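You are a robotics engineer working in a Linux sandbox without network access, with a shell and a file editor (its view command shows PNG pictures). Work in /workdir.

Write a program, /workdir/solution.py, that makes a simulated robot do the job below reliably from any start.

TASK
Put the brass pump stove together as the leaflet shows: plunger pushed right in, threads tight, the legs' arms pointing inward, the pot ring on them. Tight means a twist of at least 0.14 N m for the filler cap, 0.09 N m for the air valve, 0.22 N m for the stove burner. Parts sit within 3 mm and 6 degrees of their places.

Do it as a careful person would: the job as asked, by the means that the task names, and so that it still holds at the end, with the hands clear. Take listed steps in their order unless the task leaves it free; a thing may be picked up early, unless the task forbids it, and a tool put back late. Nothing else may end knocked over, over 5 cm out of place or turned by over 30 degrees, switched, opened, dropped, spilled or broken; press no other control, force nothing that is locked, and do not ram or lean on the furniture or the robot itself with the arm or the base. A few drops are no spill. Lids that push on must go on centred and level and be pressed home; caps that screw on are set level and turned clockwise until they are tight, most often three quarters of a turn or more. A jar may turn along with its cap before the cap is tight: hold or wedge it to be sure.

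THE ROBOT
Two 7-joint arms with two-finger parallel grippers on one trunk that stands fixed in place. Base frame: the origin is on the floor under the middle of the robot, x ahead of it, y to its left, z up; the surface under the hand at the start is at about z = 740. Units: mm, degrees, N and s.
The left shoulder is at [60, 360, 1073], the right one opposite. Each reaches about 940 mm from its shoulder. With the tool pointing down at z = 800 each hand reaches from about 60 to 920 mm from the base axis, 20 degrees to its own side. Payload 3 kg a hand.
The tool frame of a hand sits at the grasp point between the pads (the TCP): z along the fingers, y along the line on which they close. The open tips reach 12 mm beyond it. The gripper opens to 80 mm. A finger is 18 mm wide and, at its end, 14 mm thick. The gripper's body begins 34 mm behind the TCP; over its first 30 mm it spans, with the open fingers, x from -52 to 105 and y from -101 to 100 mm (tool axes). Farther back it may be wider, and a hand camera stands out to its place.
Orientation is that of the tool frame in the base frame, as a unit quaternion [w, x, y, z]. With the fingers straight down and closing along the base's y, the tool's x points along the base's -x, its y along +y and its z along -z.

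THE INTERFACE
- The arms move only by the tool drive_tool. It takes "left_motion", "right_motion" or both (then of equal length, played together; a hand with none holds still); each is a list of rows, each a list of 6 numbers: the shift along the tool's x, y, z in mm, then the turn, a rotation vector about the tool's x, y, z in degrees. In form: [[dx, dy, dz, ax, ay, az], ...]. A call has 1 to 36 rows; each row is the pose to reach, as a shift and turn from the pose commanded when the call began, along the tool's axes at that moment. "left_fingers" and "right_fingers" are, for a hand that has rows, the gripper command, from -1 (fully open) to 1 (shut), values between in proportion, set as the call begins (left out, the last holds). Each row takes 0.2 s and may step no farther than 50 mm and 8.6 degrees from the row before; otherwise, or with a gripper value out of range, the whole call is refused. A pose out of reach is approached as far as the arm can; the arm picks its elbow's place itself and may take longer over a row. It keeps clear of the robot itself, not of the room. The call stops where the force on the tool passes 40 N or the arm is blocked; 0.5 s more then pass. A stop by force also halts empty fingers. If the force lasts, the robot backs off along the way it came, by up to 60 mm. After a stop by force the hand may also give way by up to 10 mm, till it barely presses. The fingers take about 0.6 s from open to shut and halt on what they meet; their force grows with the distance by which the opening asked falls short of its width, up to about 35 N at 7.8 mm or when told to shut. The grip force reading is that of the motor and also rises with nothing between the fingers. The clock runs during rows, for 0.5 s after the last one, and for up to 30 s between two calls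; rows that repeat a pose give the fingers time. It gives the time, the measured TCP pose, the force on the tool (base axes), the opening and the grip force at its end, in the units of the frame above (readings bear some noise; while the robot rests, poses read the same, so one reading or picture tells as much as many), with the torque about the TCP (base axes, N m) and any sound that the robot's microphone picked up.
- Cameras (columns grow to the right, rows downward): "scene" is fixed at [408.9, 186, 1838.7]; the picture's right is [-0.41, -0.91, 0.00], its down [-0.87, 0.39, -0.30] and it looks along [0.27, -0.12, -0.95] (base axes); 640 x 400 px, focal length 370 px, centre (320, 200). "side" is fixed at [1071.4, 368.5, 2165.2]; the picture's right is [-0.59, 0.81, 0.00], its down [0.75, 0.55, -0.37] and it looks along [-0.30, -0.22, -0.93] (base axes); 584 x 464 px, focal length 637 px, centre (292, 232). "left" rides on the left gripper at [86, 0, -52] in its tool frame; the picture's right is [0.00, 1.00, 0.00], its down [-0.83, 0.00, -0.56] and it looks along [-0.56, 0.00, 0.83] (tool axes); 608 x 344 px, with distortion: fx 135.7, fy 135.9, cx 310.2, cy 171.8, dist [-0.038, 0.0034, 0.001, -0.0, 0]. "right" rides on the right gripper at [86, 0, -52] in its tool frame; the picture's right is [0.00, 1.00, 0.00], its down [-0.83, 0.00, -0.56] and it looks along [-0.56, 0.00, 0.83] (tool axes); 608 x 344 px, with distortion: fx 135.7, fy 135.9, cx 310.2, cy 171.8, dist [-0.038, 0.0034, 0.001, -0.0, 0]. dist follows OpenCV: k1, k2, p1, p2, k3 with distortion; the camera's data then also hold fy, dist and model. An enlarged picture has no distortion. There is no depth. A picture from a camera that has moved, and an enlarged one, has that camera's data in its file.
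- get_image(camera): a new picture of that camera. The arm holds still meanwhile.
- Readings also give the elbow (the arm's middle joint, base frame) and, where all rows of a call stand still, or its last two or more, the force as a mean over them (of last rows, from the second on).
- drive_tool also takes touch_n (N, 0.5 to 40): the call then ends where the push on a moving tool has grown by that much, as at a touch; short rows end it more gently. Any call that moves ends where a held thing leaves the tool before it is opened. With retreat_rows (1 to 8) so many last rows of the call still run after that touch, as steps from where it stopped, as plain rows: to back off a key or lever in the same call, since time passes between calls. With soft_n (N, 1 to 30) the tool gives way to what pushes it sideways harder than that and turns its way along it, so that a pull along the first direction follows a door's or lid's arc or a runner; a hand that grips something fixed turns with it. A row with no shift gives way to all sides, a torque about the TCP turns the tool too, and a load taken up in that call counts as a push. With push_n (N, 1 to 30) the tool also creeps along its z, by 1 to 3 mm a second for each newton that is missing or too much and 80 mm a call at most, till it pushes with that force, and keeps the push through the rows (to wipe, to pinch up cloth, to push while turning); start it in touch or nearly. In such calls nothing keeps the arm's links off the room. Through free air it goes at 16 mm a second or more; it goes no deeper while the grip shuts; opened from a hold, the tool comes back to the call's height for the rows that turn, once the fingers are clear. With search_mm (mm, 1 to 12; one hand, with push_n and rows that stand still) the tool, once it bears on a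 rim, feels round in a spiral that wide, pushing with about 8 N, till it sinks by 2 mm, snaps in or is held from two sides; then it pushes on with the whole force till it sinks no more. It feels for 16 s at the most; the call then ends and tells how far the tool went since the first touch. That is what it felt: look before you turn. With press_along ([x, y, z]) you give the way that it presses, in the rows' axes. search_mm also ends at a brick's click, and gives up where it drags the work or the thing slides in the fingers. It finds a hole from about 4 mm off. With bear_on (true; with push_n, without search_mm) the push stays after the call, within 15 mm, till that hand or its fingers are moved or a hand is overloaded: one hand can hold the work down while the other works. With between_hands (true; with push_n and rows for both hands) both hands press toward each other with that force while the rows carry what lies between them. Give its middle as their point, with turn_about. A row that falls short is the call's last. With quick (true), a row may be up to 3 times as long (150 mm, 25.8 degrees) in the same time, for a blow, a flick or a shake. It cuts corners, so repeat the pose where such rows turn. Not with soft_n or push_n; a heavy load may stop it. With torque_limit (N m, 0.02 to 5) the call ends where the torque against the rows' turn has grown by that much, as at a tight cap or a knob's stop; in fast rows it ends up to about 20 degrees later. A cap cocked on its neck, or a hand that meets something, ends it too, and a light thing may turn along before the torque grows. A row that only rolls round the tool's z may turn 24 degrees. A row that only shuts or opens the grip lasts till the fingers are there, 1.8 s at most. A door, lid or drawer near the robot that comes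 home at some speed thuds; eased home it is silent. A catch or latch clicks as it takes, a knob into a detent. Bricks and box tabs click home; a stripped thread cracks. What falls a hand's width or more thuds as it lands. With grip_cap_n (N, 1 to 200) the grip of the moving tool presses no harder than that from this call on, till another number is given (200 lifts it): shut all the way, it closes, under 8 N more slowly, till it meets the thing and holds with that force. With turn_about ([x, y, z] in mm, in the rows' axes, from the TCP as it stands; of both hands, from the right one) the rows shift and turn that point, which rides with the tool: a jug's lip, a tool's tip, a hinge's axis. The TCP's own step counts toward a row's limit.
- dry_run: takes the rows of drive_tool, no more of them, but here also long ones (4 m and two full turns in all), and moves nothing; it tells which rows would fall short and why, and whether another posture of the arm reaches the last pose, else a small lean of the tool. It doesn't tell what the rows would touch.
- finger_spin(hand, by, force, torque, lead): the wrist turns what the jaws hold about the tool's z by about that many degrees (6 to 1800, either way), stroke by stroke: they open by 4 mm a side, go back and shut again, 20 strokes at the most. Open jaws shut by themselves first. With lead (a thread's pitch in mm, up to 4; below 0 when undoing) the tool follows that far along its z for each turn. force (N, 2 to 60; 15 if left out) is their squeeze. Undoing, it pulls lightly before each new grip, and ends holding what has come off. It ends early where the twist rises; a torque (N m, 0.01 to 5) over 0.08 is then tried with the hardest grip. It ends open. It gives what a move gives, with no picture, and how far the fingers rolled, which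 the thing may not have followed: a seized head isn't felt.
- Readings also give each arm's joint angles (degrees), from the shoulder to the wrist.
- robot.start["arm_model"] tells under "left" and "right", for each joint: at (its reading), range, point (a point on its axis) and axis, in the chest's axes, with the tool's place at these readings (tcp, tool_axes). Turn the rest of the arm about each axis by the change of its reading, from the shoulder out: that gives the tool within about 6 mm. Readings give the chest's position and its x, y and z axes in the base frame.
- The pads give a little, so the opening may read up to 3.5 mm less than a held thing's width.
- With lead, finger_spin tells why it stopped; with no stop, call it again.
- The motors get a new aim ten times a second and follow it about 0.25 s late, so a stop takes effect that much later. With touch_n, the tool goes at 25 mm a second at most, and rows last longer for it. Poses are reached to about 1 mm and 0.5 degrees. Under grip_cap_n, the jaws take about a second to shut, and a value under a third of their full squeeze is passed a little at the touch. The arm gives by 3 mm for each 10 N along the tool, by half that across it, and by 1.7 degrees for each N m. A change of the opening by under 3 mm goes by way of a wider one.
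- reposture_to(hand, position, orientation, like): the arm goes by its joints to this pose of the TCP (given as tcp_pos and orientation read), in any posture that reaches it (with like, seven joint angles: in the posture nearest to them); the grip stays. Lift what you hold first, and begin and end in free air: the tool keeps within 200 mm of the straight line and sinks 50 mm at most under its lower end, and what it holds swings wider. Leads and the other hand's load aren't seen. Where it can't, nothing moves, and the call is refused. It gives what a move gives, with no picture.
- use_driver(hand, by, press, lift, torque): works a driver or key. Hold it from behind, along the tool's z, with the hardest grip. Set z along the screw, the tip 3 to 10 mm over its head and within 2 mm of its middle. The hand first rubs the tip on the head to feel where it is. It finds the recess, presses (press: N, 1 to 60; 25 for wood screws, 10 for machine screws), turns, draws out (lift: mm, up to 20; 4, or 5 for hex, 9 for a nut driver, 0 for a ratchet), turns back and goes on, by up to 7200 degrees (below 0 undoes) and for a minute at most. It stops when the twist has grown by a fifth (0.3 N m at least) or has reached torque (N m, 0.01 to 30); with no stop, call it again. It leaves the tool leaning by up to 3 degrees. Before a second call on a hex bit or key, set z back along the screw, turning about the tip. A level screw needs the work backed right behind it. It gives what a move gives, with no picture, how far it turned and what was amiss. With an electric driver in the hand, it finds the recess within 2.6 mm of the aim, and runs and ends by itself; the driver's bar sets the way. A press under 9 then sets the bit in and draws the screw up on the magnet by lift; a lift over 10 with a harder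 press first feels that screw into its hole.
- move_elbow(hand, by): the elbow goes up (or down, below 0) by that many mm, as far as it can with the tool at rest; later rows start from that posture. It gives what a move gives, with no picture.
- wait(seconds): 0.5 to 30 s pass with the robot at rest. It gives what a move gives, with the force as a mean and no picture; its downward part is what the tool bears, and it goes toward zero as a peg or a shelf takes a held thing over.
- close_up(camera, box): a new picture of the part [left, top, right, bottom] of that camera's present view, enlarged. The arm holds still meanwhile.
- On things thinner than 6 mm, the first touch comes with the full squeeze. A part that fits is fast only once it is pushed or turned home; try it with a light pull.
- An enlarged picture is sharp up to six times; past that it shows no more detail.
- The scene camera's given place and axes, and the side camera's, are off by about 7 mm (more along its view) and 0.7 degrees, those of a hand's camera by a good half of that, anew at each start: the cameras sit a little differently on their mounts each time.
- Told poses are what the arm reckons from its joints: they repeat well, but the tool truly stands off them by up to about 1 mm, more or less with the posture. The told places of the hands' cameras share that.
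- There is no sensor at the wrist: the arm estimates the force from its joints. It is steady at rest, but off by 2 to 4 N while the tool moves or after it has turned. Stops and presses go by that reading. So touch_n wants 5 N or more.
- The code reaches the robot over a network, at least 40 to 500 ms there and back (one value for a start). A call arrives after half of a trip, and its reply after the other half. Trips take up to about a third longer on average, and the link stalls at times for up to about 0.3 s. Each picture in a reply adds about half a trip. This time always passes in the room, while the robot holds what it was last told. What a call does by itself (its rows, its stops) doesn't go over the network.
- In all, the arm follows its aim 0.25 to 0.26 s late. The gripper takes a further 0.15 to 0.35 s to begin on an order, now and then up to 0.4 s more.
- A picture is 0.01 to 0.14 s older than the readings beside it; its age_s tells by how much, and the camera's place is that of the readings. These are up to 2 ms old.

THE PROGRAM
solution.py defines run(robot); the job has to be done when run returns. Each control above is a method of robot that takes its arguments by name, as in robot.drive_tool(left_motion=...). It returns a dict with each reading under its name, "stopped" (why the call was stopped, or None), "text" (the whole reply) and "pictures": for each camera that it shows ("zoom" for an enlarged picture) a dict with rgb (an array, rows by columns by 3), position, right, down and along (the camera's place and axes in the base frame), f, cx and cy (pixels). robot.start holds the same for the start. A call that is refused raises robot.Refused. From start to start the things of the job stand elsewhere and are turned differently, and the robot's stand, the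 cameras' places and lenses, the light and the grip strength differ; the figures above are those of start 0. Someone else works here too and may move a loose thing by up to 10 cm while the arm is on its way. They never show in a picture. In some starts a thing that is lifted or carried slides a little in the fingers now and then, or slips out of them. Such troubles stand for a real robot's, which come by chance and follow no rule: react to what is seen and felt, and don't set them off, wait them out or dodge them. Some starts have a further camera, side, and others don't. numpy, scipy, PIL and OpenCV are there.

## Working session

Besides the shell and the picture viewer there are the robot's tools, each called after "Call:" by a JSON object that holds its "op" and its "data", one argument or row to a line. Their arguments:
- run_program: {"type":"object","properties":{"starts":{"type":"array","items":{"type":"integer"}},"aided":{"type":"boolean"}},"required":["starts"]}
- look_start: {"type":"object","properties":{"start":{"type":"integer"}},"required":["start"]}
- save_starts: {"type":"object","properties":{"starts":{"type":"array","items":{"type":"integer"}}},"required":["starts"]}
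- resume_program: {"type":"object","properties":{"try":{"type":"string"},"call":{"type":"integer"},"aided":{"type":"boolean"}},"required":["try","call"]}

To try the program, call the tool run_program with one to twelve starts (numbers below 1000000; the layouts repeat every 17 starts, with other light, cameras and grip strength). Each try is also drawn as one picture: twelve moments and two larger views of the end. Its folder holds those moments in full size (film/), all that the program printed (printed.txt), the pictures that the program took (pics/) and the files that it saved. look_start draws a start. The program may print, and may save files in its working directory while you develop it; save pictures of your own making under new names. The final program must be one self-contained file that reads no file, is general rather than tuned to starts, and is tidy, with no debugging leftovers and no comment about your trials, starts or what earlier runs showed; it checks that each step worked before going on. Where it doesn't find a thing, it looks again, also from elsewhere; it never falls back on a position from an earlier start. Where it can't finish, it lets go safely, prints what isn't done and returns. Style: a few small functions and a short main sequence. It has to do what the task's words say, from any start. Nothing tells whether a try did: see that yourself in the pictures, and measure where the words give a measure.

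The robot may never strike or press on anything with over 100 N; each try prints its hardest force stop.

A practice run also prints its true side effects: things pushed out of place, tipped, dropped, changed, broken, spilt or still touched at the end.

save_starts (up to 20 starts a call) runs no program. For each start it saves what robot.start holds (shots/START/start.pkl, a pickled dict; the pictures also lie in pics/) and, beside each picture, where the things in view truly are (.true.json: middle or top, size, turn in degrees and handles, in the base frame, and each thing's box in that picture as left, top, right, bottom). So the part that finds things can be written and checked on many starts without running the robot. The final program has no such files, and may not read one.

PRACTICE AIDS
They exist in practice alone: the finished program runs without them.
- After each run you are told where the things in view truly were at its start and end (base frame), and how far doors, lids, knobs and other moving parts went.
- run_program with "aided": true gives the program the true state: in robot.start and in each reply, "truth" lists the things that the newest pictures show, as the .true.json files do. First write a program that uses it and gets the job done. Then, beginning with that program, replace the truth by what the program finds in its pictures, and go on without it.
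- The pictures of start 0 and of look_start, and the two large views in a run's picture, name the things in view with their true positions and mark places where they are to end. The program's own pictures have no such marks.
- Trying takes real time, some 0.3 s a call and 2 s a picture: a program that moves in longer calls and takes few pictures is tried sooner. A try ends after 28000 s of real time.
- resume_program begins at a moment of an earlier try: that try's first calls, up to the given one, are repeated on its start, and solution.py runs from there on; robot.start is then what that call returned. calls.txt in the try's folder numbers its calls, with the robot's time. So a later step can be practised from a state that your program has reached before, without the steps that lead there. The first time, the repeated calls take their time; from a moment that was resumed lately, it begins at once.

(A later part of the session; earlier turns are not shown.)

```bash
cd /workdir; cat src/d_vision.py src/e_arm.py src/f_calib.py
```

```text
# ---------------------------------------------------------------- pictures


def sample(image, pixels):
    """Bilinear values of an image at an array of (column, row) pairs with two leading axes."""
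    return cv2.remap(image, pixels.astype(np.float32), None, cv2.INTER_LINEAR)


def joined(tiles, size):
    """Overlapping pictures from one camera pose as a single picture of even brightness."""
    whole = dict(tiles[0], cx=size[0] / 2)
    total, weight = np.zeros((*size[::-1], 3), np.float32), np.full((*size[::-1], 1), 1e-6, np.float32)
    for tile in tiles:
        ratio = whole["f"] / tile["f"]
        warp = np.c_[ratio * np.eye(2), [whole[key] - 0.5 - ratio * (tile[key] - 0.5) for key in ("cx", "cy")]]
        inward = ndimage.distance_transform_cdt(ndimage.binary_erosion(np.ones(tile["rgb"].shape[:2]), iterations=2))
        layers = cv2.warpAffine(np.dstack([tile["rgb"], inward]).astype(np.float32), warp, size, flags=cv2.INTER_CUBIC)
        rgb, inward = layers[..., :3], layers[..., 3:].clip(0)
        shared = ((inward > 1) & (weight > 1))[..., 0]
        gain = (total / weight)[shared].mean(0) / rgb[shared].mean(0) if shared.any() else 1
        total, weight = total + gain * rgb * inward, weight + inward
    return dict(whole, rgb=(total / weight).clip(0, 255).round().astype(np.uint8))


class Shot:
    """A picture with its camera's pose, its edges and the (shape, pose) screens in front of it."""

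    def __init__(self, picture, pose, screens=()):
        self.rgb, self.pose, self.screens = picture["rgb"], pose, list(screens)
        self.focal, self.centre = picture["f"], np.array([picture["cx"], picture["cy"]]) - 0.5
        self.size = np.array(self.rgb.shape[1::-1])
        r, g, b = cv2.split(np.log(self.rgb.astype(np.float32) + 30))
        channels = cv2.merge([cv2.GaussianBlur(c, (0, 0), blur) for c, blur in
                              (((r + 2 * g + b) / 4, 0.9), (2 * (r - g), 1.3), ((r + g) / 2 - b, 1.3))])
        gx, gy = cv2.Scharr(channels, -1, 1, 0) / 32, cv2.Scharr(channels, -1, 0, 1) / 32
        slope = cv2.merge([(gx * gx - gy * gy).sum(2), 2 * (gx * gy).sum(2)])
        noise = max(np.median(np.linalg.norm(slope, axis=2)), 0.003 ** 2)
        self.slope = slope / np.float32(9 * noise)
        self.fields = {}

    @property
    def eye(self):
        return self.pose[:3, 3]

    def project(self, points):
        p = (points - self.eye) @ self.pose[:3, :3]
        return p[..., :2] / np.maximum(p[..., 2:], 1) * self.focal + self.centre

    def scale(self, point):
        """Pixels to a millimetre at the point."""
        return self.focal / max((point - self.eye) @ self.pose[:3, 2], 60)

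    def frames(self, pixels, margin=4):
        return ((pixels > margin) & (pixels < self.size - margin)).all(-1)

    @cached_property
    def crests(self):
        """Thin edges, as vectors at twice their normal's angle."""
        power, twice = cv2.cartToPolar(*cv2.split(self.slope))
        normal = cv2.merge([np.cos(twice / 2), np.sin(twice / 2)])
        here = grid(*map(np.arange, power.shape))[..., ::-1].astype(np.float32)
        crest = (power >= sample(power, here + normal)) & (power >= sample(power, here - normal))
        return self.slope * (crest / (power + 1))[..., None]

    def crests_near(self, pixels, blur):
        """The thin edges at the pixels, when spread over about `blur` pixels."""
        blur = 1.4 ** max(round(np.log(blur) / np.log(1.4)), 1)
        if blur not in self.fields:
            small = cv2.resize(self.crests, None, fx=1 / blur, fy=1 / blur, interpolation=cv2.INTER_AREA)
            field = cv2.GaussianBlur(small, (0, 0), 0.9) * np.float32(2.5 * blur)
            self.fields[blur] = field / np.maximum(np.linalg.norm(field, axis=2, keepdims=True), 1)
        return sample(self.fields[blur], (pixels + 0.5) / blur - 0.5)

    def tints(self, points):
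        """How green, how yellow and how light the picture is at an array of points with two leading axes."""
        r, g, b = cv2.split(np.log(sample(self.rgb, self.project(points)) + np.float32(8)))
        return g - r, (r + g) / 2 - b, g - np.log(np.percentile(self.rgb[::9, ::9, 1], 65) + 8)

    def trace(self, shape, pose, screens=()):
        """The shape's outline in this picture: points, pixels, normals, doubled normals and weights."""
        points, vectors, weights = shape.outline(pose, self.eye, [*self.screens, *screens])
        pixels = self.project(points)
        normals = unit(self.project(points + 0.1 * vectors) - pixels) @ [[0, 1], [-1, 0]]
        doubled = np.c_[normals[:, 0] ** 2 - normals[:, 1] ** 2, 2 * normals.prod(1)]
        inside = self.frames(pixels)
        return [a[inside] for a in (points, pixels, normals, doubled, weights)]

    def nearest_edges(self, pixels, normals, doubled, slack):
        """How far along each normal the best edge lies, and how well it matches (0 to 1)."""
        offsets = np.arange(-int(2.5 * slack) - 2, int(2.5 * slack) + 3)
        slope = sample(self.slope, pixels[:, None] + offsets[:, None] * normals[:, None])
        power, aligned = np.linalg.norm(slope, axis=2) + 1e-9, np.einsum("nkj,nj->nk", slope, doubled).clip(0)
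        quality = (aligned / power) ** 4 * power / (power + 1)
        height = np.sqrt(aligned)
        rise, fall = height[:, 1:-1] - height[:, :-2], height[:, 1:-1] - height[:, 2:]
        crest = (rise > 0) & (fall >= 0)
        offsets = offsets[1:-1] + crest * 0.5 * (rise - fall) / np.maximum(rise + fall, 1e-9)
        match = crest * quality[:, 1:-1] * np.exp(-0.5 * (offsets / slack) ** 2)
        best = np.arange(len(pixels)), match.argmax(1)
        return offsets[best], match[best]


@dataclass
class Fit:
    pose: np.ndarray
    share: float
    length: float

    @property
    def merit(self):
        return (self.share - 0.25) * self.length


FREE, FLAT, SLIDE = 10 * np.eye(6), np.diag([10, 10, 0, 0, 0, 10]), 10 * np.eye(6)[:3]


def refine(shape, pose, shots, freedom=FREE, slacks=(2, 1.4, 1, 0.7, 0.5, 0.4, 0.4), screens=()):
    """Draws the outline onto the pictures' edges. The fit tells which share of its length lies on edges.

    Each row of `freedom` is a shift and turn by which the pose may well be off.
    """
    used = np.zeros(len(freedom))
    for slack in slacks:
        middle = apply(pose, shape.middle)
        matrix, pull, matched, length = 30 * np.eye(len(used)), -30 * used, 0.0, 1e-6
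        for shot in shots:
            points, pixels, normals, doubled, weights = shot.trace(shape, pose, screens)
            if len(points) < 5:
                continue
            width = max(slack * shot.scale(middle), 0.9)
            offsets, match = shot.nearest_edges(pixels, normals, doubled, width)
            by_shift = 10 * np.einsum("nkj,nj->nk", shot.project(points[:, None] + AXES / 10) - pixels[:, None], normals)
            jacobian = np.c_[by_shift, np.radians(np.cross(points - middle, by_shift))] @ freedom.T / width
            matrix += jacobian.T @ (jacobian * (weights * match)[:, None])
            pull += jacobian.T @ (weights * match * offsets / width)
            matched, length = matched + weights @ match, length + weights.sum()
        change = np.linalg.solve(matrix, pull)
        pose, used = about(middle, as_pose(change @ freedom)) @ pose, used + change
    return Fit(pose, matched / length, length)


def sweep(shape, pose, shots, reach, step, screens=(), axes=AXES[:2]):
    """The best fit among the shifts of a pose along the axes, by up to `reach` each way."""
    span = np.arange(-int(reach / step), int(reach / step) + 1) * step
    shifts = grid(*[span] * len(axes)).reshape(-1, len(axes)) @ axes
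    middle, score, length = apply(pose, shape.middle), np.zeros(len(shifts)), 1e-6
    for shot in shots:
        points, _, _, doubled, weights = shot.trace(shape, pose, screens)
        if len(points) < 5:
            continue
        few = np.searchsorted(weights.cumsum(), (np.arange(90) + 0.5) / 90 * weights.sum())
        p = (((points[few] - shot.eye) @ shot.pose[:3, :3]).astype(np.float32)
             + (shifts @ shot.pose[:3, :3]).astype(np.float32)[:, None])
        pixels = p[..., :2] * (shot.focal / np.maximum(p[..., 2:], 1)) + shot.centre.astype(np.float32)
        values = shot.crests_near(pixels, 0.7 * step * shot.scale(middle))
        score += values.reshape(len(shifts), -1) @ doubled[few].ravel().astype(np.float32) * weights.sum() / 90
        length += weights.sum()
    return Fit(shift(*shifts[score.argmax()]) @ pose, score.max() / length, length)


# ---------------------------------------------------------------- arms

DOWN, PADS = turn(y=180), shift(z=3.6)
MOUNT = shift(86.4, 0, -52.5) @ turn(y=-34.2) @ turn(z=90)
FINGER = [box(-8.3, 8.3, 0.1, 9.6, -5.8, 9.7), box(-8.3, 8.3, 9.6, 14.5, -5.8, 9.7),
          rod(1, -8.3, 8.3, [(0.6, -11), (11.9, -11), (-1.3, 9.9), (-9, 9.9)],
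              shift(0, 17.2, -15.7) @ turn(z=90) @ turn(x=90))]
ONE_FINGER, PALM = Shape(*FINGER), Shape(box(-30, 30, -102, 102, -100, -32), spacing=4)


class Trouble(Exception):
    """A step has not gone as it should."""


def finger_places(opening):
    return shift(y=opening / 2), turn(z=180) @ shift(y=opening / 2)


def upright(x, y, z, yaw=0.0):
    """The pose of a tool that points straight down."""
    return shift(x, y, z) @ turn(z=yaw) @ DOWN


def lean_and_yaw(pose):
    lean = unit(np.cross(-UP, pose[:3, 2])) * angle(-UP, pose[:3, 2])
    return np.r_[lean[:2], heading(-(turn(*-lean) @ pose)[:3, 0])]


@dataclass
class Posture:
    forearm: np.ndarray
    roll: float
    swing: float
    strain: float


class Arm:
    """One arm with its gripper, its camera and its latest readings."""

    def __init__(self, robot, side):
        start = robot.start
        self.robot, self.side, self.sign = robot, side, 1 if side == "left" else -1
        self.shoulder = np.add(start["chest position"], start["arm_model"][side]["point"][0])
        self.lens = {key: start["pictures"][side][key] for key in ("f", "cx", "cy", "dist")}
        self.frame = np.array(start["pictures"][side]["rgb"].shape[1::-1])
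        self.home = upright(570, 350 * self.sign, 1120)
        self.mount, self.other, self.load, self.hold, self.held_width = MOUNT, None, None, EYE, 0
        self.note(start)

    def ask(self, control, **arguments):
        try:
            return control(**arguments)
        except self.robot.Refused as refusal:
            raise Trouble(f"the robot refused: {refusal}") from refusal

    def note(self, reply):
        w, *xyz = reply[f"{self.side}_orientation"]
        self.note_pose(as_pose([*reply[f"{self.side}_tcp_pos"], *Rotation.from_quat([*xyz, w]).as_rotvec(degrees=True)]))
        self.width, self.elbow = reply[f"{self.side}_grip_width"], reply[f"{self.side}_elbow"]
        self.twist = -self.pose[:3, 2] @ reply[f"{self.side}_torque"]

    def note_pose(self, pose):
        self.pose = pose
        if self.load:
            self.load.move_to(pose @ self.hold)

    def posture(self, pose):
        """How the arm stands at a pose with its elbow up. The strain is endless where it cannot."""
        z, forward = pose[:3, 2], pose[:3, 3] - 207 * pose[:3, 2] - self.shoulder
        hub = forward
        for _ in range(4):
            hinge = unit(cross(forward, z))
            wrist = hub - 88 * cross(z, hinge)
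            span, level = np.linalg.norm(wrist), unit(cross(UP, wrist))
            droop = 12.1 + np.degrees(np.arccos(min((span ** 2 + 392.8 ** 2 - 326.6 ** 2) / (785.6 * span), 1)))
            forward = apply(turn(*droop * level), wrist / span)
        roll = wrap(np.degrees(np.arctan2(-pose[:3, 0] @ hinge, pose[:3, 1] @ hinge)) + 45 * self.sign)
        bend, side = angle(forward, z), angle(hinge, level)
        used = np.array([(span - 670) / 48, (abs(roll) - 105) / 45, (45 + side / 3 - bend) / 40, (side - 60) / 60])
        forearm = shift(*self.shoulder + wrist)
        forearm[:3, :3] = np.c_[forward, hinge, cross(forward, hinge)]
        return Posture(forearm, roll - 45 * self.sign, heading(wrist),
                       (used.clip(0) ** 2).sum() if used.max() <= 1 else np.inf)

    def line(self, start, goal, step):
        """Poses on the straight way to the goal, turning the way round that the wrist allows."""
        first, last = (np.r_[pose[:3, 3], lean_and_yaw(pose)] for pose in (start, goal))
        a, b = self.posture(start), self.posture(goal)
        expected = first[5] + b.roll + b.swing - a.roll - a.swing
        last[5] = expected + wrap(last[5] - expected)
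        change = last - first
        turning = np.hypot(*change[3:5]) + abs(change[5])
        count = int(max(np.linalg.norm(change[:3]) / step, turning / min(step, 7))) + 1
        return [shift(*v[:3]) @ turn(*v[3:5]) @ upright(0, 0, 0, v[5]) for v in np.linspace(first, last, count + 1)[1:]]

    def drive(self, rows, **options):
        """Plays rows and tells whether they were stopped."""
        reply = self.ask(self.robot.drive_tool, **{f"{self.side}_motion": np.array(rows, float).tolist()}, **options)
        self.note(reply)
        if self.load and self.width < max(self.held_width - 5, self.held_width / 2):
            lost, self.load = self.load, None
            lost.move_to(fallen(lost))
            raise Trouble(f"the {lost.name} has slipped out of the fingers")
        return bool(reply["stopped"])

    def follow(self, poses, **options):
        """Goes through the poses, in as few calls as may be, and tells whether it was stopped."""
        while poses:
            rows = (as_row(inv(self.pose) @ pose) for pose in poses[:36])
            rows = list(takewhile(lambda row: np.linalg.norm(row[3:]) < 150, rows))
            if self.drive(rows, **options):
                return True
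            poses = poses[len(rows):]
        return False

    def glide(self, goal, step=8, **options):
        return self.follow(self.line(self.pose, goal, step), **options)

    def raise_elbow(self):
        """Brings an elbow that has drifted sideways back up, where it is clear of the walls."""
        sideways = turn(z=self.posture(self.pose).swing)[:3, 1] @ (self.elbow - self.shoulder)
        if abs(sideways) > 50:
            self.note(self.ask(self.robot.move_elbow, hand=self.side, by=200))

    def set_fingers(self, opening, force=200):
        self.drive([np.zeros(6)], grip_cap_n=force, **{f"{self.side}_fingers": 1 - min(opening, 80) / 40})

    def open_wide(self):
        if self.width < 70:
            self.set_fingers(80)

    def roll(self, degrees, lead=0.0, **options):
        """Turns the tool about its z, following a thread's lead, and tells how far it got."""
        before, count = self.posture(self.pose).roll, int(abs(degrees) / np.clip(abs(degrees) / 7, 5, 20)) + 1
        self.drive(np.outer(np.arange(1, count + 1) / count, [0, 0, lead / 360, 0, 0, 1]) * degrees, **options)
        return before - self.posture(self.pose).roll

    def screens(self, parked=False):
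        """The shapes of the hand with their poses, as it stands or when it is parked."""
        own = [(PALM, EYE), *((ONE_FINGER, at) for at in finger_places(self.width))]
        return [(shape, (self.home if parked else self.pose) @ at) for shape, at in own]

    def enlarge(self, middle, width):
        """An enlarged picture about a pixel. Its camera's place also gives the steadiest reading of the pose."""
        half = self.frame / 2 * np.clip(width / self.frame[0], 1 / 6, 1)
        middle = np.clip(middle, half, self.frame - half)
        corners = np.r_[middle - half, middle + half].round().astype(int).tolist()
        picture = self.ask(self.robot.close_up, camera=self.side, box=corners)["pictures"]["zoom"]
        axes = Rotation.from_matrix(np.c_[picture["right"], picture["down"], picture["along"]])
        self.note_pose(as_pose([*picture["position"], *axes.as_rotvec(degrees=True)]) @ inv(MOUNT))
        return picture

    def shoot(self, points, margin=10):
        """A shot that frames the points, with so many mm to spare."""
        rays = apply(inv(self.pose @ self.mount), points)[:, None] + margin * np.c_[SQUARE, np.zeros(4)]
        flat = (rays[..., :2] / np.maximum(rays[..., 2:], 20)).reshape(-1, 2)
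        squared, (k1, k2, *_) = (flat ** 2).sum(1, keepdims=True), self.lens["dist"]
        pixels = flat * (1 + k1 * squared + k2 * squared ** 2) * self.lens["f"] + [self.lens["cx"], self.lens["cy"]]
        width = (np.ptp(pixels, axis=0) * self.frame[0] / self.frame).max()
        picture = self.enlarge((pixels.min(0) + pixels.max(0)) / 2, width)
        return Shot(picture, self.pose @ self.mount, self.screens() + self.other.screens() * bool(self.other.load))

    def panorama(self):
        """Four enlarged pictures joined into one wide shot."""
        tiles = [self.enlarge(middle, 156) for middle in product((235, 385), (96, 180))]
        return Shot(joined(tiles, (1140, 650)), self.pose @ self.mount, self.screens())


# ---------------------------------------------------------------- the cameras' mounts

OPEN_FINGERS = Shape(*(Solid(s.profile, s.section, at @ s.at) for s in FINGER for at in finger_places(80)))


def mount_by_fingers(mount, picture):
    """The mount, shifted till the open fingers lie where the picture shows them."""
    shots = [Shot(picture, mount)]
    rough = sweep(OPEN_FINGERS, EYE, shots, 12, 1.2, axes=np.eye(3))
    return inv(refine(OPEN_FINGERS, rough.pose, shots, SLIDE, (1, 0.6, 0.4, 0.3, 0.2, 0.2)).pose) @ mount


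def common_spots(shots):
    """For pairs of shots: their numbers and the rays, in each camera's frame, to spots that both show."""
    sift, found = cv2.SIFT_create(1200, contrastThreshold=0.015), []
    for shot in shots:
        spots, looks = sift.detectAndCompute(cv2.cvtColor(shot.rgb, cv2.COLOR_RGB2GRAY), None)
        pixels = np.reshape([spot.pt for spot in spots], (-1, 2)) - 0.25
        found.append((unit(np.c_[pixels - shot.centre, np.full(len(pixels), shot.focal)]), looks))
    for i, j in combinations(range(len(shots)), 2):
        if np.linalg.norm(shots[i].eye - shots[j].eye) > 50 and min(len(found[i][0]), len(found[j][0])) > 1:
            pairs = [(best.queryIdx, best.trainIdx) for best, second in
                     cv2.BFMatcher().knnMatch(found[i][1], found[j][1], k=2) if best.distance < 0.7 * second.distance]
            first, second = np.array(pairs, int).reshape(-1, 2).T
            yield i, j, found[i][0][first], found[j][0][second]


def calibrate(views, finger_pictures):
    """Turns each camera on its mount till the rays to common spots meet, and corrects the (arm, shot) views."""
    arms, spots = list(finger_pictures), list(common_spots([shot for _, shot in views]))
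    tools = [shot.pose @ inv(arm.mount) for arm, shot in views]
    mounts = [mount_by_fingers(arm.mount, finger_pictures[arm]) for arm in arms]

    def set_mounts(turns):
        for arm, mount, degrees in zip(arms, mounts, turns.reshape(-1, 3)):
            arm.mount = turn(*degrees) @ mount
        for (arm, shot), tool in zip(views, tools):
            shot.pose = tool @ arm.mount

    def misses(turns):
        set_mounts(turns)
        errors = [turns / 4]
        for i, j, first, second in spots:
            a, b = views[i][1].pose, views[j][1].pose
            planes = unit(np.cross(a[:3, 3] - b[:3, 3], first @ a[:3, :3].T))
            errors.append(np.degrees((planes * (second @ b[:3, :3].T)).sum(1)))
        return np.concatenate(errors)

    turns = np.zeros(3 * len(arms))
    for spread in (1, 0.3, 0.1):
        turns = least_squares(misses, turns, loss="cauchy", f_scale=spread).x
    set_mounts(turns)
```

```bash
cd /workdir; cat src/g_find.py src/h_plan.py
```

```text
# ---------------------------------------------------------------- finding things

TABLE, CELL = 740.0, 4
CELLS = grid(np.arange(480, 1240, CELL), np.arange(-900, 1000, CELL), [TABLE])[:, :, 0]


def known(*without):
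    return [thing for thing in THINGS if thing.pose is not None and thing not in without]


def as_screens(things):
    return [(thing.shape, thing.pose) for thing in things]


def screens_near(thing, pose):
    """The things that may hide some of a thing at that pose."""
    return as_screens(other for other in known(thing, *BOARDS) if distance(other.middle, apply(pose, thing.shape.middle))
                      < 2 * other.shape.radius + thing.shape.radius + 30)


def floor_under(points):
    """The height of the table or the board under each point."""
    heights = np.full(len(points), TABLE)
    for board in known(TANK, *PARTS):
        heights[BOARD.contains(apply(inv(board.pose), points) * [1, 1, 0] + UP)] = TABLE + 12
    return heights


def fallen(thing):
    """The pose of a thing, let straight down onto what lies under it."""
    return shift(z=(floor_under(thing.points) - thing.points[:, 2]).max()) @ thing.pose


class Room:
    """The arms, the table's top, told by its colour, the walls at its ends and the clutter at its back."""

    def __init__(self, arms, shots):
        self.arms, self.bare, self.board_home = arms, np.zeros(CELLS.shape[:2], bool), None
        for shot in shots:
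            green, framed = cv2.blur(shot.tints(CELLS)[0], (3, 3)), shot.frames(shot.project(CELLS))
            self.bare |= ndimage.binary_opening(framed & (green > np.percentile(green[framed], 90) - 0.12), iterations=2)
        self.top = ndimage.binary_fill_holes(ndimage.binary_closing(self.bare, np.ones((3, 3)), iterations=12))
        self.walls = np.percentile(CELLS[self.top][:, 1], [0.5, 99.5]) + [-12, 12]
        feet = thin(CELLS[self.top & ~np.roll(self.top, -1, 0) & (CELLS[..., 0] > 930)], 10)
        self.clutter = (feet[:, None] + np.outer(range(0, 280, 10), [0.33, 0, 1])).reshape(-1, 3)
        self.inward = ndimage.distance_transform_edt(self.top) * CELL

    def from_edge(self, points):
        """How far the points lie inside the table's free top."""
        return ndimage.map_coordinates(self.inward, ((points - CELLS[0, 0]) / CELL).T[:2], order=1)


def peaks(score, size):
    """The cells where a score is above zero and higher than all round, the highest first."""
    high = (score == ndimage.maximum_filter(score, size)) & (score > 0)
    return CELLS[high][np.argsort(-score[high])]


def mark(mask, pixels, radius):
    for pixel in pixels[np.abs(pixels).max(1) < 2000].astype(int).tolist():
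        cv2.circle(mask, pixel, round(radius), 1, -1)


def busy_spots(shots, room):
    """Places where the shots agree on edges of all directions that no known thing explains."""
    points, total, count = CELLS + 16 * UP, 0, 0
    for shot in shots:
        hidden, explained = np.zeros((2, *shot.size[::-1]), np.uint8)
        for shape, pose in shot.screens + as_screens(known(*BOARDS)):
            skin = apply(pose, shape.skin)
            mark(hidden, shot.project(skin), 3.5 * shot.scale(skin.mean(0)))
        for board in known(TANK, *PARTS):
            mark(explained, shot.trace(board.shape, board.pose)[1], 3.5)
        strength = np.linalg.norm(shot.crests, axis=2) * ((hidden | explained) == 0)
        busy = (cv2.GaussianBlur(strength ** 4, (0, 0), shot.focal / 36) - np.linalg.norm(
            cv2.GaussianBlur(shot.crests * strength[..., None] ** 3, (0, 0), shot.focal / 36), axis=2))
        pixels = shot.project(points)
        seen = shot.frames(pixels, 12) * (1 - sample(hidden, pixels))
        total, count = total + seen * np.sqrt(sample(busy, pixels).clip(0)), count + seen
    score = total / (count + 0.7) * room.top * (points[..., 0] < 1020)
    return [spot for spot in peaks(score - 0.08, 9) if room.from_edge([spot + [40, 0, 0]]) > 0]


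def nearest_shots(shots, point, count):
    framing = [shot for shot in shots if shot.frames(shot.project(point), 20)]
    return sorted(framing, key=lambda shot: distance(shot.eye, point))[:count]


def outline_spots(thing, shots):
    """The two places on the whole table where the outline of a large, round thing fits best."""
    fits = []
    for x, y in product((640, 750, 860), range(-480, 481, 120)):
        tile = shift(x, y, TABLE + 12 * (thing is POT_RING))
        rough = sweep(thing.shape, tile, nearest_shots(shots, tile[:3, 3], 4), 65, 5).pose
        fits.append(refine(thing.shape, rough, nearest_shots(shots, rough[:3, 3], 4), FREE, (7, 4, 2)))
    return [fit.pose[:3, 3] for fit in sorted(fits, key=lambda fit: -fit.share * min(fit.length, 600))[:2]]


def resting_poses(thing, spot, tilt):
    """The ways in which a thing may lie at a spot with that tilt."""
    span, radius = 360 if tilt % 180 else thing.period, thing.shape.radius
    lying = turn(x=tilt) @ shift(*-thing.shape.middle)
    lowest = apply(lying, thing.shape.skin)[:, 2].min()
    yaws = np.linspace(0, span, int(np.radians(span) * radius / (8 + radius / 25)) + 1, endpoint=False)
    floors = set(floor_under(spot + 25 * np.c_[SQUARE, np.zeros(4)])) | ({TABLE + 22} if thing is POT_RING else set())
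    return [shift(*spot[:2], floor - lowest) @ turn(z=yaw) @ lying for yaw, floor in product(yaws, floors)]


def plausible(thing, pose, shots):
    """Whether a thing at that pose is above the table, not where another is, and of the right colour."""
    middle, points = apply(pose, thing.shape.middle), apply(pose, thing.shape.shell)
    taken = any(distance(middle[:2], other.middle[:2]) < 0.6 * min(thing.shape.radius, other.shape.radius)
                for other in known(thing, TANK, POT_RING, *TANK.riders, *LEGS, *BOARDS))
    if points[:, 2].min() < TABLE - 5 or taken and thing in PARTS:
        return False
    _, yellow, light = np.median([shot.tints(points[None]) for shot in shots], axis=(0, 2, 3))
    return {"brass": yellow > 0.55, "steel": yellow < 0.9, "black": light < -0.55}.get(thing.colour, True)


def best_fits(thing, poses, shots, reach, step, count=3):
    """Fits of the thing that start from the most promising shifts of the poses."""
    def around(pose, most):
        return nearest_shots(shots, apply(pose, thing.shape.middle), most)

    fits, rough = [], [sweep(thing.shape, pose, around(pose, 3), reach, step) for pose in poses]
    for start in sorted(rough, key=lambda fit: -fit.share)[:count]:
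        near, screens = around(start.pose, 5), screens_near(thing, start.pose)
        fit = refine(thing.shape, start.pose, near, FREE, np.geomspace(1.5 * step, 0.45, 8), screens)
        if fit.length > 2 * thing.shape.radius and plausible(thing, fit.pose, near):
            fits.append(fit)
    return fits


def candidates(room, thing, shots):
    """Where wide shots seem to show the thing, the likeliest first."""
    if thing in (TANK, POT_RING, *BOARDS):
        spots, reach, step = outline_spots(thing, shots), 20, 4
    else:
        spots, reach, step = busy_spots(shots, room)[:12], thing.shape.radius + 6, max(2.2, thing.shape.radius / 20)
    fits = []
    for tilt in thing.tilts + thing.leanings:
        if all(fit.share < 0.48 for fit in fits):
            fits += best_fits(thing, [p for spot in spots for p in resting_poses(thing, spot, tilt)], shots, reach, step)
    return sorted(fits, key=lambda fit: -fit.share)


def settled(thing, pose):
    """The pose set level on what lies under it, if it is nearly so."""
    axis = pose[:3, 2] * np.sign(pose[2, 2])
    level = about(apply(pose, thing.shape.middle), turn(*unit(cross(axis, UP)) * angle(axis, UP))) @ pose
    points = apply(level, thing.shape.skin)
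    drop = min(points[:, 2].min() - np.unique(floor_under(points)) if thing not in BOARDS else [level[2, 3] - TABLE], key=abs)
    nearly = np.radians(angle(axis, UP)) < 0.02 + 1.6 / thing.shape.radius and abs(drop) < 3
    return shift(z=-drop) @ level if nearly else pose


def find_boards(room, shots):
    """The boards are the two broadest things on the table, and are told apart by which way round they fit better."""
    def fit_at(board, spot):
        fits = best_fits(board, resting_poses(board, spot, 0), shots, 32, 4)
        return max(fits, key=lambda fit: fit.share, default=Fit(None, 0, 0))

    spots = peaks(ndimage.gaussian_filter(ndimage.distance_transform_edt(room.top & ~room.bare), 5), 50)[:2]
    ways = [list(map(fit_at, BOARDS, order)) for order in (spots, spots[::-1])]
    for board, fit in zip(BOARDS, max(ways, key=lambda fits: sum(fit.share for fit in fits))):
        board.pose, board.in_doubt = (settled(board, fit.pose), False) if fit.share > 0.25 else (None, True)


# ---------------------------------------------------------------- planning

BODY = np.array([[(-26, 0, -70), (26, 107, -31)], [(-36, 0, -144), (36, 107, -66)], [(-54, 0, -74), (-26, 25, -32)],
                 [(26, 0, -100), (73, 25, -52)], [(63, 0, -75), (109, 25, -31)]])
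WRIST = np.array([(0, 0, -165, 58), (0, 0, -215, 58)])
FOREARM = np.array([(0, 0, 0, 70), (0, -75, 0, 75), (-80, -65, 0, 68), (-160, -40, 0, 70), (-240, 0, 0, 72),
                    (-320, 0, 0, 72)])
STAND_OFF = 45
DETOURS = sorted(product((0, -80, -160), (0, -120, 120), range(0, 331, 30)), key=lambda way: np.abs(way) @ [2, 2, 1])
EASINGS = sorted((cost + back / 2, spare, margin, back) for back in (0, 1.5, 3, 4.5)
                 for cost, spare, margin in ((0, 16, 9), (1, 16, 4), (4, 8, 1.5)))


def hand_boxes(width, opening, margin):
    """Lower and upper corners, in the tool's x, |y| and z, of the boxes in which the hand and its fingers move."""
    inner, outer = width / 2, opening / 2
    fingers = [[(-9, inner, -6), (9, outer + 14.5, 12 - margin)], [(-10, inner + 8, -15), (10, outer + 22, -6)],
               [(-10, inner + 13, -34), (10, outer + 30, -15)]]
    return np.r_[fingers, BODY] + [[-margin], [margin]]


def any_within(boxes, points):
    x, y, z = points.T
    near = (z < boxes[:, 1, 2].max()) & (np.abs(y) < boxes[:, 1, 1].max()) & (np.abs(x - 27) < 110)
    folded = np.c_[x[near], np.abs(y[near]), z[near]][:, None]
    return ((folded >= boxes[:, 0]) & (folded <= boxes[:, 1])).all(2).any()


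class Obstacles:
    """All that an arm has to keep clear of, but for the things named."""

    def __init__(self, room, arm, *without, alone=False):
        self.alone = alone or not arm.other.load
        shapes = as_screens(known(*without)) + arm.other.screens(parked=self.alone)
        points = np.concatenate([room.clutter, *(apply(pose, shape.skin) for shape, pose in shapes)])
        self.points = points[np.argsort(points[:, 2])]
        self.tree, self.walls, self.arm = cKDTree(points), room.walls, arm

    def admit(self, pose, boxes, must_reach=True):
        posture = self.arm.posture(pose)
        if must_reach and np.isinf(posture.strain):
            return False
        corners = apply(pose, [(x, sign * high[1], z) for low, high in boxes
                               for x, sign, z in product((low[0], high[0]), (1, -1), (low[2], high[2]))])
        balls = np.r_[apply(pose, WRIST[:, :3]), apply(posture.forearm, FOREARM[:, :3])]
        radii, lowest = np.r_[WRIST[:, 3], FOREARM[:, 3]], corners[:, 2].min()
        across = np.r_[corners[:, 1], balls[:, 1] - radii, balls[:, 1] + radii]
        high_enough = self.points[np.searchsorted(self.points[:, 2], max(lowest, TABLE + 3)):]
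        return (min(lowest, (balls[:, 2] - radii).min()) > TABLE
                and self.walls[0] < across.min() and across.max() < self.walls[1]
                and not any_within(boxes, apply(inv(pose), high_enough))
                and (self.tree.query(balls, distance_upper_bound=81)[0] > radii).all())

    def let_in(self, pose, boxes):
        """Whether the hand can come to a pose along its own axis, and leave it upward."""
        near = [pose @ shift(z=-back) for back in (0, 20, STAND_OFF)]
        exits = near[::2] if self.alone else near[2:]
        return (all(self.admit(p, boxes) for p in (*near, shift(z=STAND_OFF) @ exits[0]))
                and all(self.admit(shift(z=rise) @ p, boxes, False) for rise in range(20, 171, 30) for p in exits))

    def clear_of(self, points, margin):
        return self.tree.query(points, distance_upper_bound=abs(margin))[0].min() >= margin


@dataclass(eq=False)
class Goal:
    """A pose for a thing, to be come at from `way` mm back along an axis of its own."""
    pose: np.ndarray
    way: float = 6
    cost: float = 0
    axis: tuple = (0, 0, 1)

    def short_by(self, way):
        return self.pose @ shift(*np.multiply(way, self.axis))

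    def hover(self):
        return shift(z=25) @ self.short_by(self.way) if self.way else self.pose


@dataclass
class Grasp:
    """The tool's pose in the frame of the thing that it takes."""
    arm: Arm
    at: np.ndarray
    width: float
    cost: float
    skew: float = 0
    opening: float = 80


def awkwardness(arm, pose):
    posture, lean = arm.posture(pose), angle(pose[:3, 2], -UP)
    crossing = max(-arm.sign * pose[1, 3] - 60, 0)
    return 4 * posture.strain + (min(lean, 40) / 30) ** 2 + lean / 90 + (posture.roll / 150) ** 2 + (crossing / 70) ** 4


def grasps(thing, goals, arms):
    """All grasps that the arms reach and that need no upturned hand at the goals, the easiest first."""
    found, ups = [], np.array([goal.pose[2, :3] for goal in goals])
    for grip in thing.grips:
        fingers = hand_boxes(grip.width + 3, grip.width + 16, 0)
        for side, pitch in product(grip.sides, grip.pitches):
            at = grip.at @ turn(z=side) @ DOWN @ turn(y=pitch) @ inv(PADS)
            upturned = max((thing.pose @ at)[2, 2], (ups @ at[:3, 2]).min()) > 0.2
            if upturned or any_within(fingers, apply(inv(at), thing.shape.skin)):
                continue
            for arm, skew in product(arms, grip.skews):
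                pose = turn(z=skew) @ at
                failures = sum(np.abs(as_row(inv(miss) @ thing.pose @ pose)).max() < 20 for miss in thing.misses)
                cost = grip.cost + abs(pitch) / 12 + (pitch / 30) ** 2 + abs(skew) / 6 + 3 * failures ** 2
                found.append(Grasp(arm, pose, grip.width, cost + awkwardness(arm, thing.pose @ pose), skew))
    return sorted((grasp for grasp in found if grasp.cost < 60), key=lambda grasp: grasp.cost)


def eased(grasp, thing, obstacles):
    """The grasp, made shallower or less open as far as its surroundings demand; None if that does not help."""
    for cost, spare, margin, back in EASINGS:
        at, opening = grasp.at @ shift(z=-back), grasp.width + spare + abs(grasp.skew) / 3
        if obstacles.let_in(thing.pose @ at, hand_boxes(grasp.width, opening, margin)):
            return replace(grasp, at=at, cost=grasp.cost + cost, opening=opening)
    return None


def best_goal(grasp, thing, goals, obstacles, margin):
    """The cost and the easiest of the goals to which a grasp can bring the thing."""
    def cost(goal):
        pose = goal.pose @ grasp.at
        droop = cross(apply(goal.pose, thing.shape.middle) - pose[:3, 3], UP) @ pose[:3, 1]
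        return goal.cost + awkwardness(grasp.arm, pose) + abs(droop) / 10

    boxes = hand_boxes(grasp.width, grasp.width + 12, margin)
    for total, goal in sorted(((cost(goal), goal) for goal in goals), key=lambda pair: pair[0]):
        poses = [goal.hover(), *(goal.short_by(goal.way * k / 3) for k in (1, 2, 3))]
        if (total < 60 and obstacles.let_in(goal.pose @ grasp.at, boxes)
                and all(obstacles.admit(pose @ grasp.at, boxes) for pose in poses)):
            return total, goal
    return np.inf, None


def plan(room, thing, goals, *without):
    """The easiest grasp by a free hand that both takes the thing and brings it to one of the goals, or None."""
    arms = [arm for arm in room.arms if not arm.load]
    now = {arm: Obstacles(room, arm, thing, *without) for arm in arms}
    later = {arm: Obstacles(room, arm, thing, *thing.riders, *without, alone=True) for arm in arms}
    best, least, bound = None, np.inf, np.inf
    for raw in takewhile(lambda grasp: grasp.cost < bound, grasps(thing, goals, arms)):
        grasp = eased(raw, thing, now[raw.arm])
        total = grasp.cost + best_goal(grasp, thing, goals, later[raw.arm], 3)[0] if grasp else np.inf
        if total < least:
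            best, least, bound = grasp, total, min(total, grasp.cost + 2.5)
    return best


def raised(arm, pose, height):
    """The pose lifted to a height, or as far toward it as the arm easily reaches."""
    poses = (shift(z=rise) @ pose for rise in np.arange(height - pose[2, 3], 1, -15))
    return next((lifted for lifted in poses if arm.posture(lifted).strain < max(arm.posture(pose).strain, 0.8)), pose)


def route(room, arm, goal, step):
    """Poses that lead up, over or round all that is in the way, and down to the goal."""
    obstacles = Obstacles(room, arm, arm.load)

    def free(start, end, margin, load_margin):
        boxes = hand_boxes(arm.width, arm.width, margin)
        return all((not arm.load or obstacles.clear_of(apply(pose @ arm.hold, arm.load.shape.shell), load_margin))
                   and obstacles.admit(pose, boxes) and obstacles.admit(shift(z=-margin) @ pose, boxes, False)
                   for pose in arm.line(start, end, 14 if arm.load else 20)[:-1])

    for margin, (*aside, rise) in product((18, 6, -3), DETOURS):
        height = min(arm.pose[2, 3], goal[2, 3]) + rise
        first, last = raised(arm, arm.pose, height), raised(arm, goal, height)
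        between = [first, *arm.line(first, last, 20)]
        middle = between[len(between) // 2]
        middle = shift(*aside, max(height - middle[2, 3], 0)) @ middle
        if (all(free(*ends, margin, max(margin + 6, 6)) for ends in ((middle, last), (middle, first)))
                and all(free(*ends, min(margin, 0), min(margin, 2)) for ends in ((arm.pose, first), (last, goal)))):
            corners = [arm.pose, first, middle, last, goal]
            return [pose for a, b in zip(corners, corners[1:]) if a is not b
                    for pose in arm.line(a, b, step) + [b] * (b is not middle)]
    raise Trouble(f"there is no free way for the {arm.side} arm")


def travel(room, arm, goal):
    """Moves an arm through free air, with the other one out of its way."""
    if goal is not arm.home and not arm.other.load and distance(arm.other.pose[:3, 3], arm.other.home[:3, 3]) > 20:
        travel(room, arm.other, arm.other.home)
    arm.raise_elbow()
    if arm.follow(route(room, arm, goal, 28 if arm.load else 42)):
        raise Trouble(f"the {arm.side} arm was stopped on its way")
    if np.abs(as_row(inv(goal) @ arm.pose)).max() > 10:
        raise Trouble(f"the {arm.side} arm fell short of its goal")
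```

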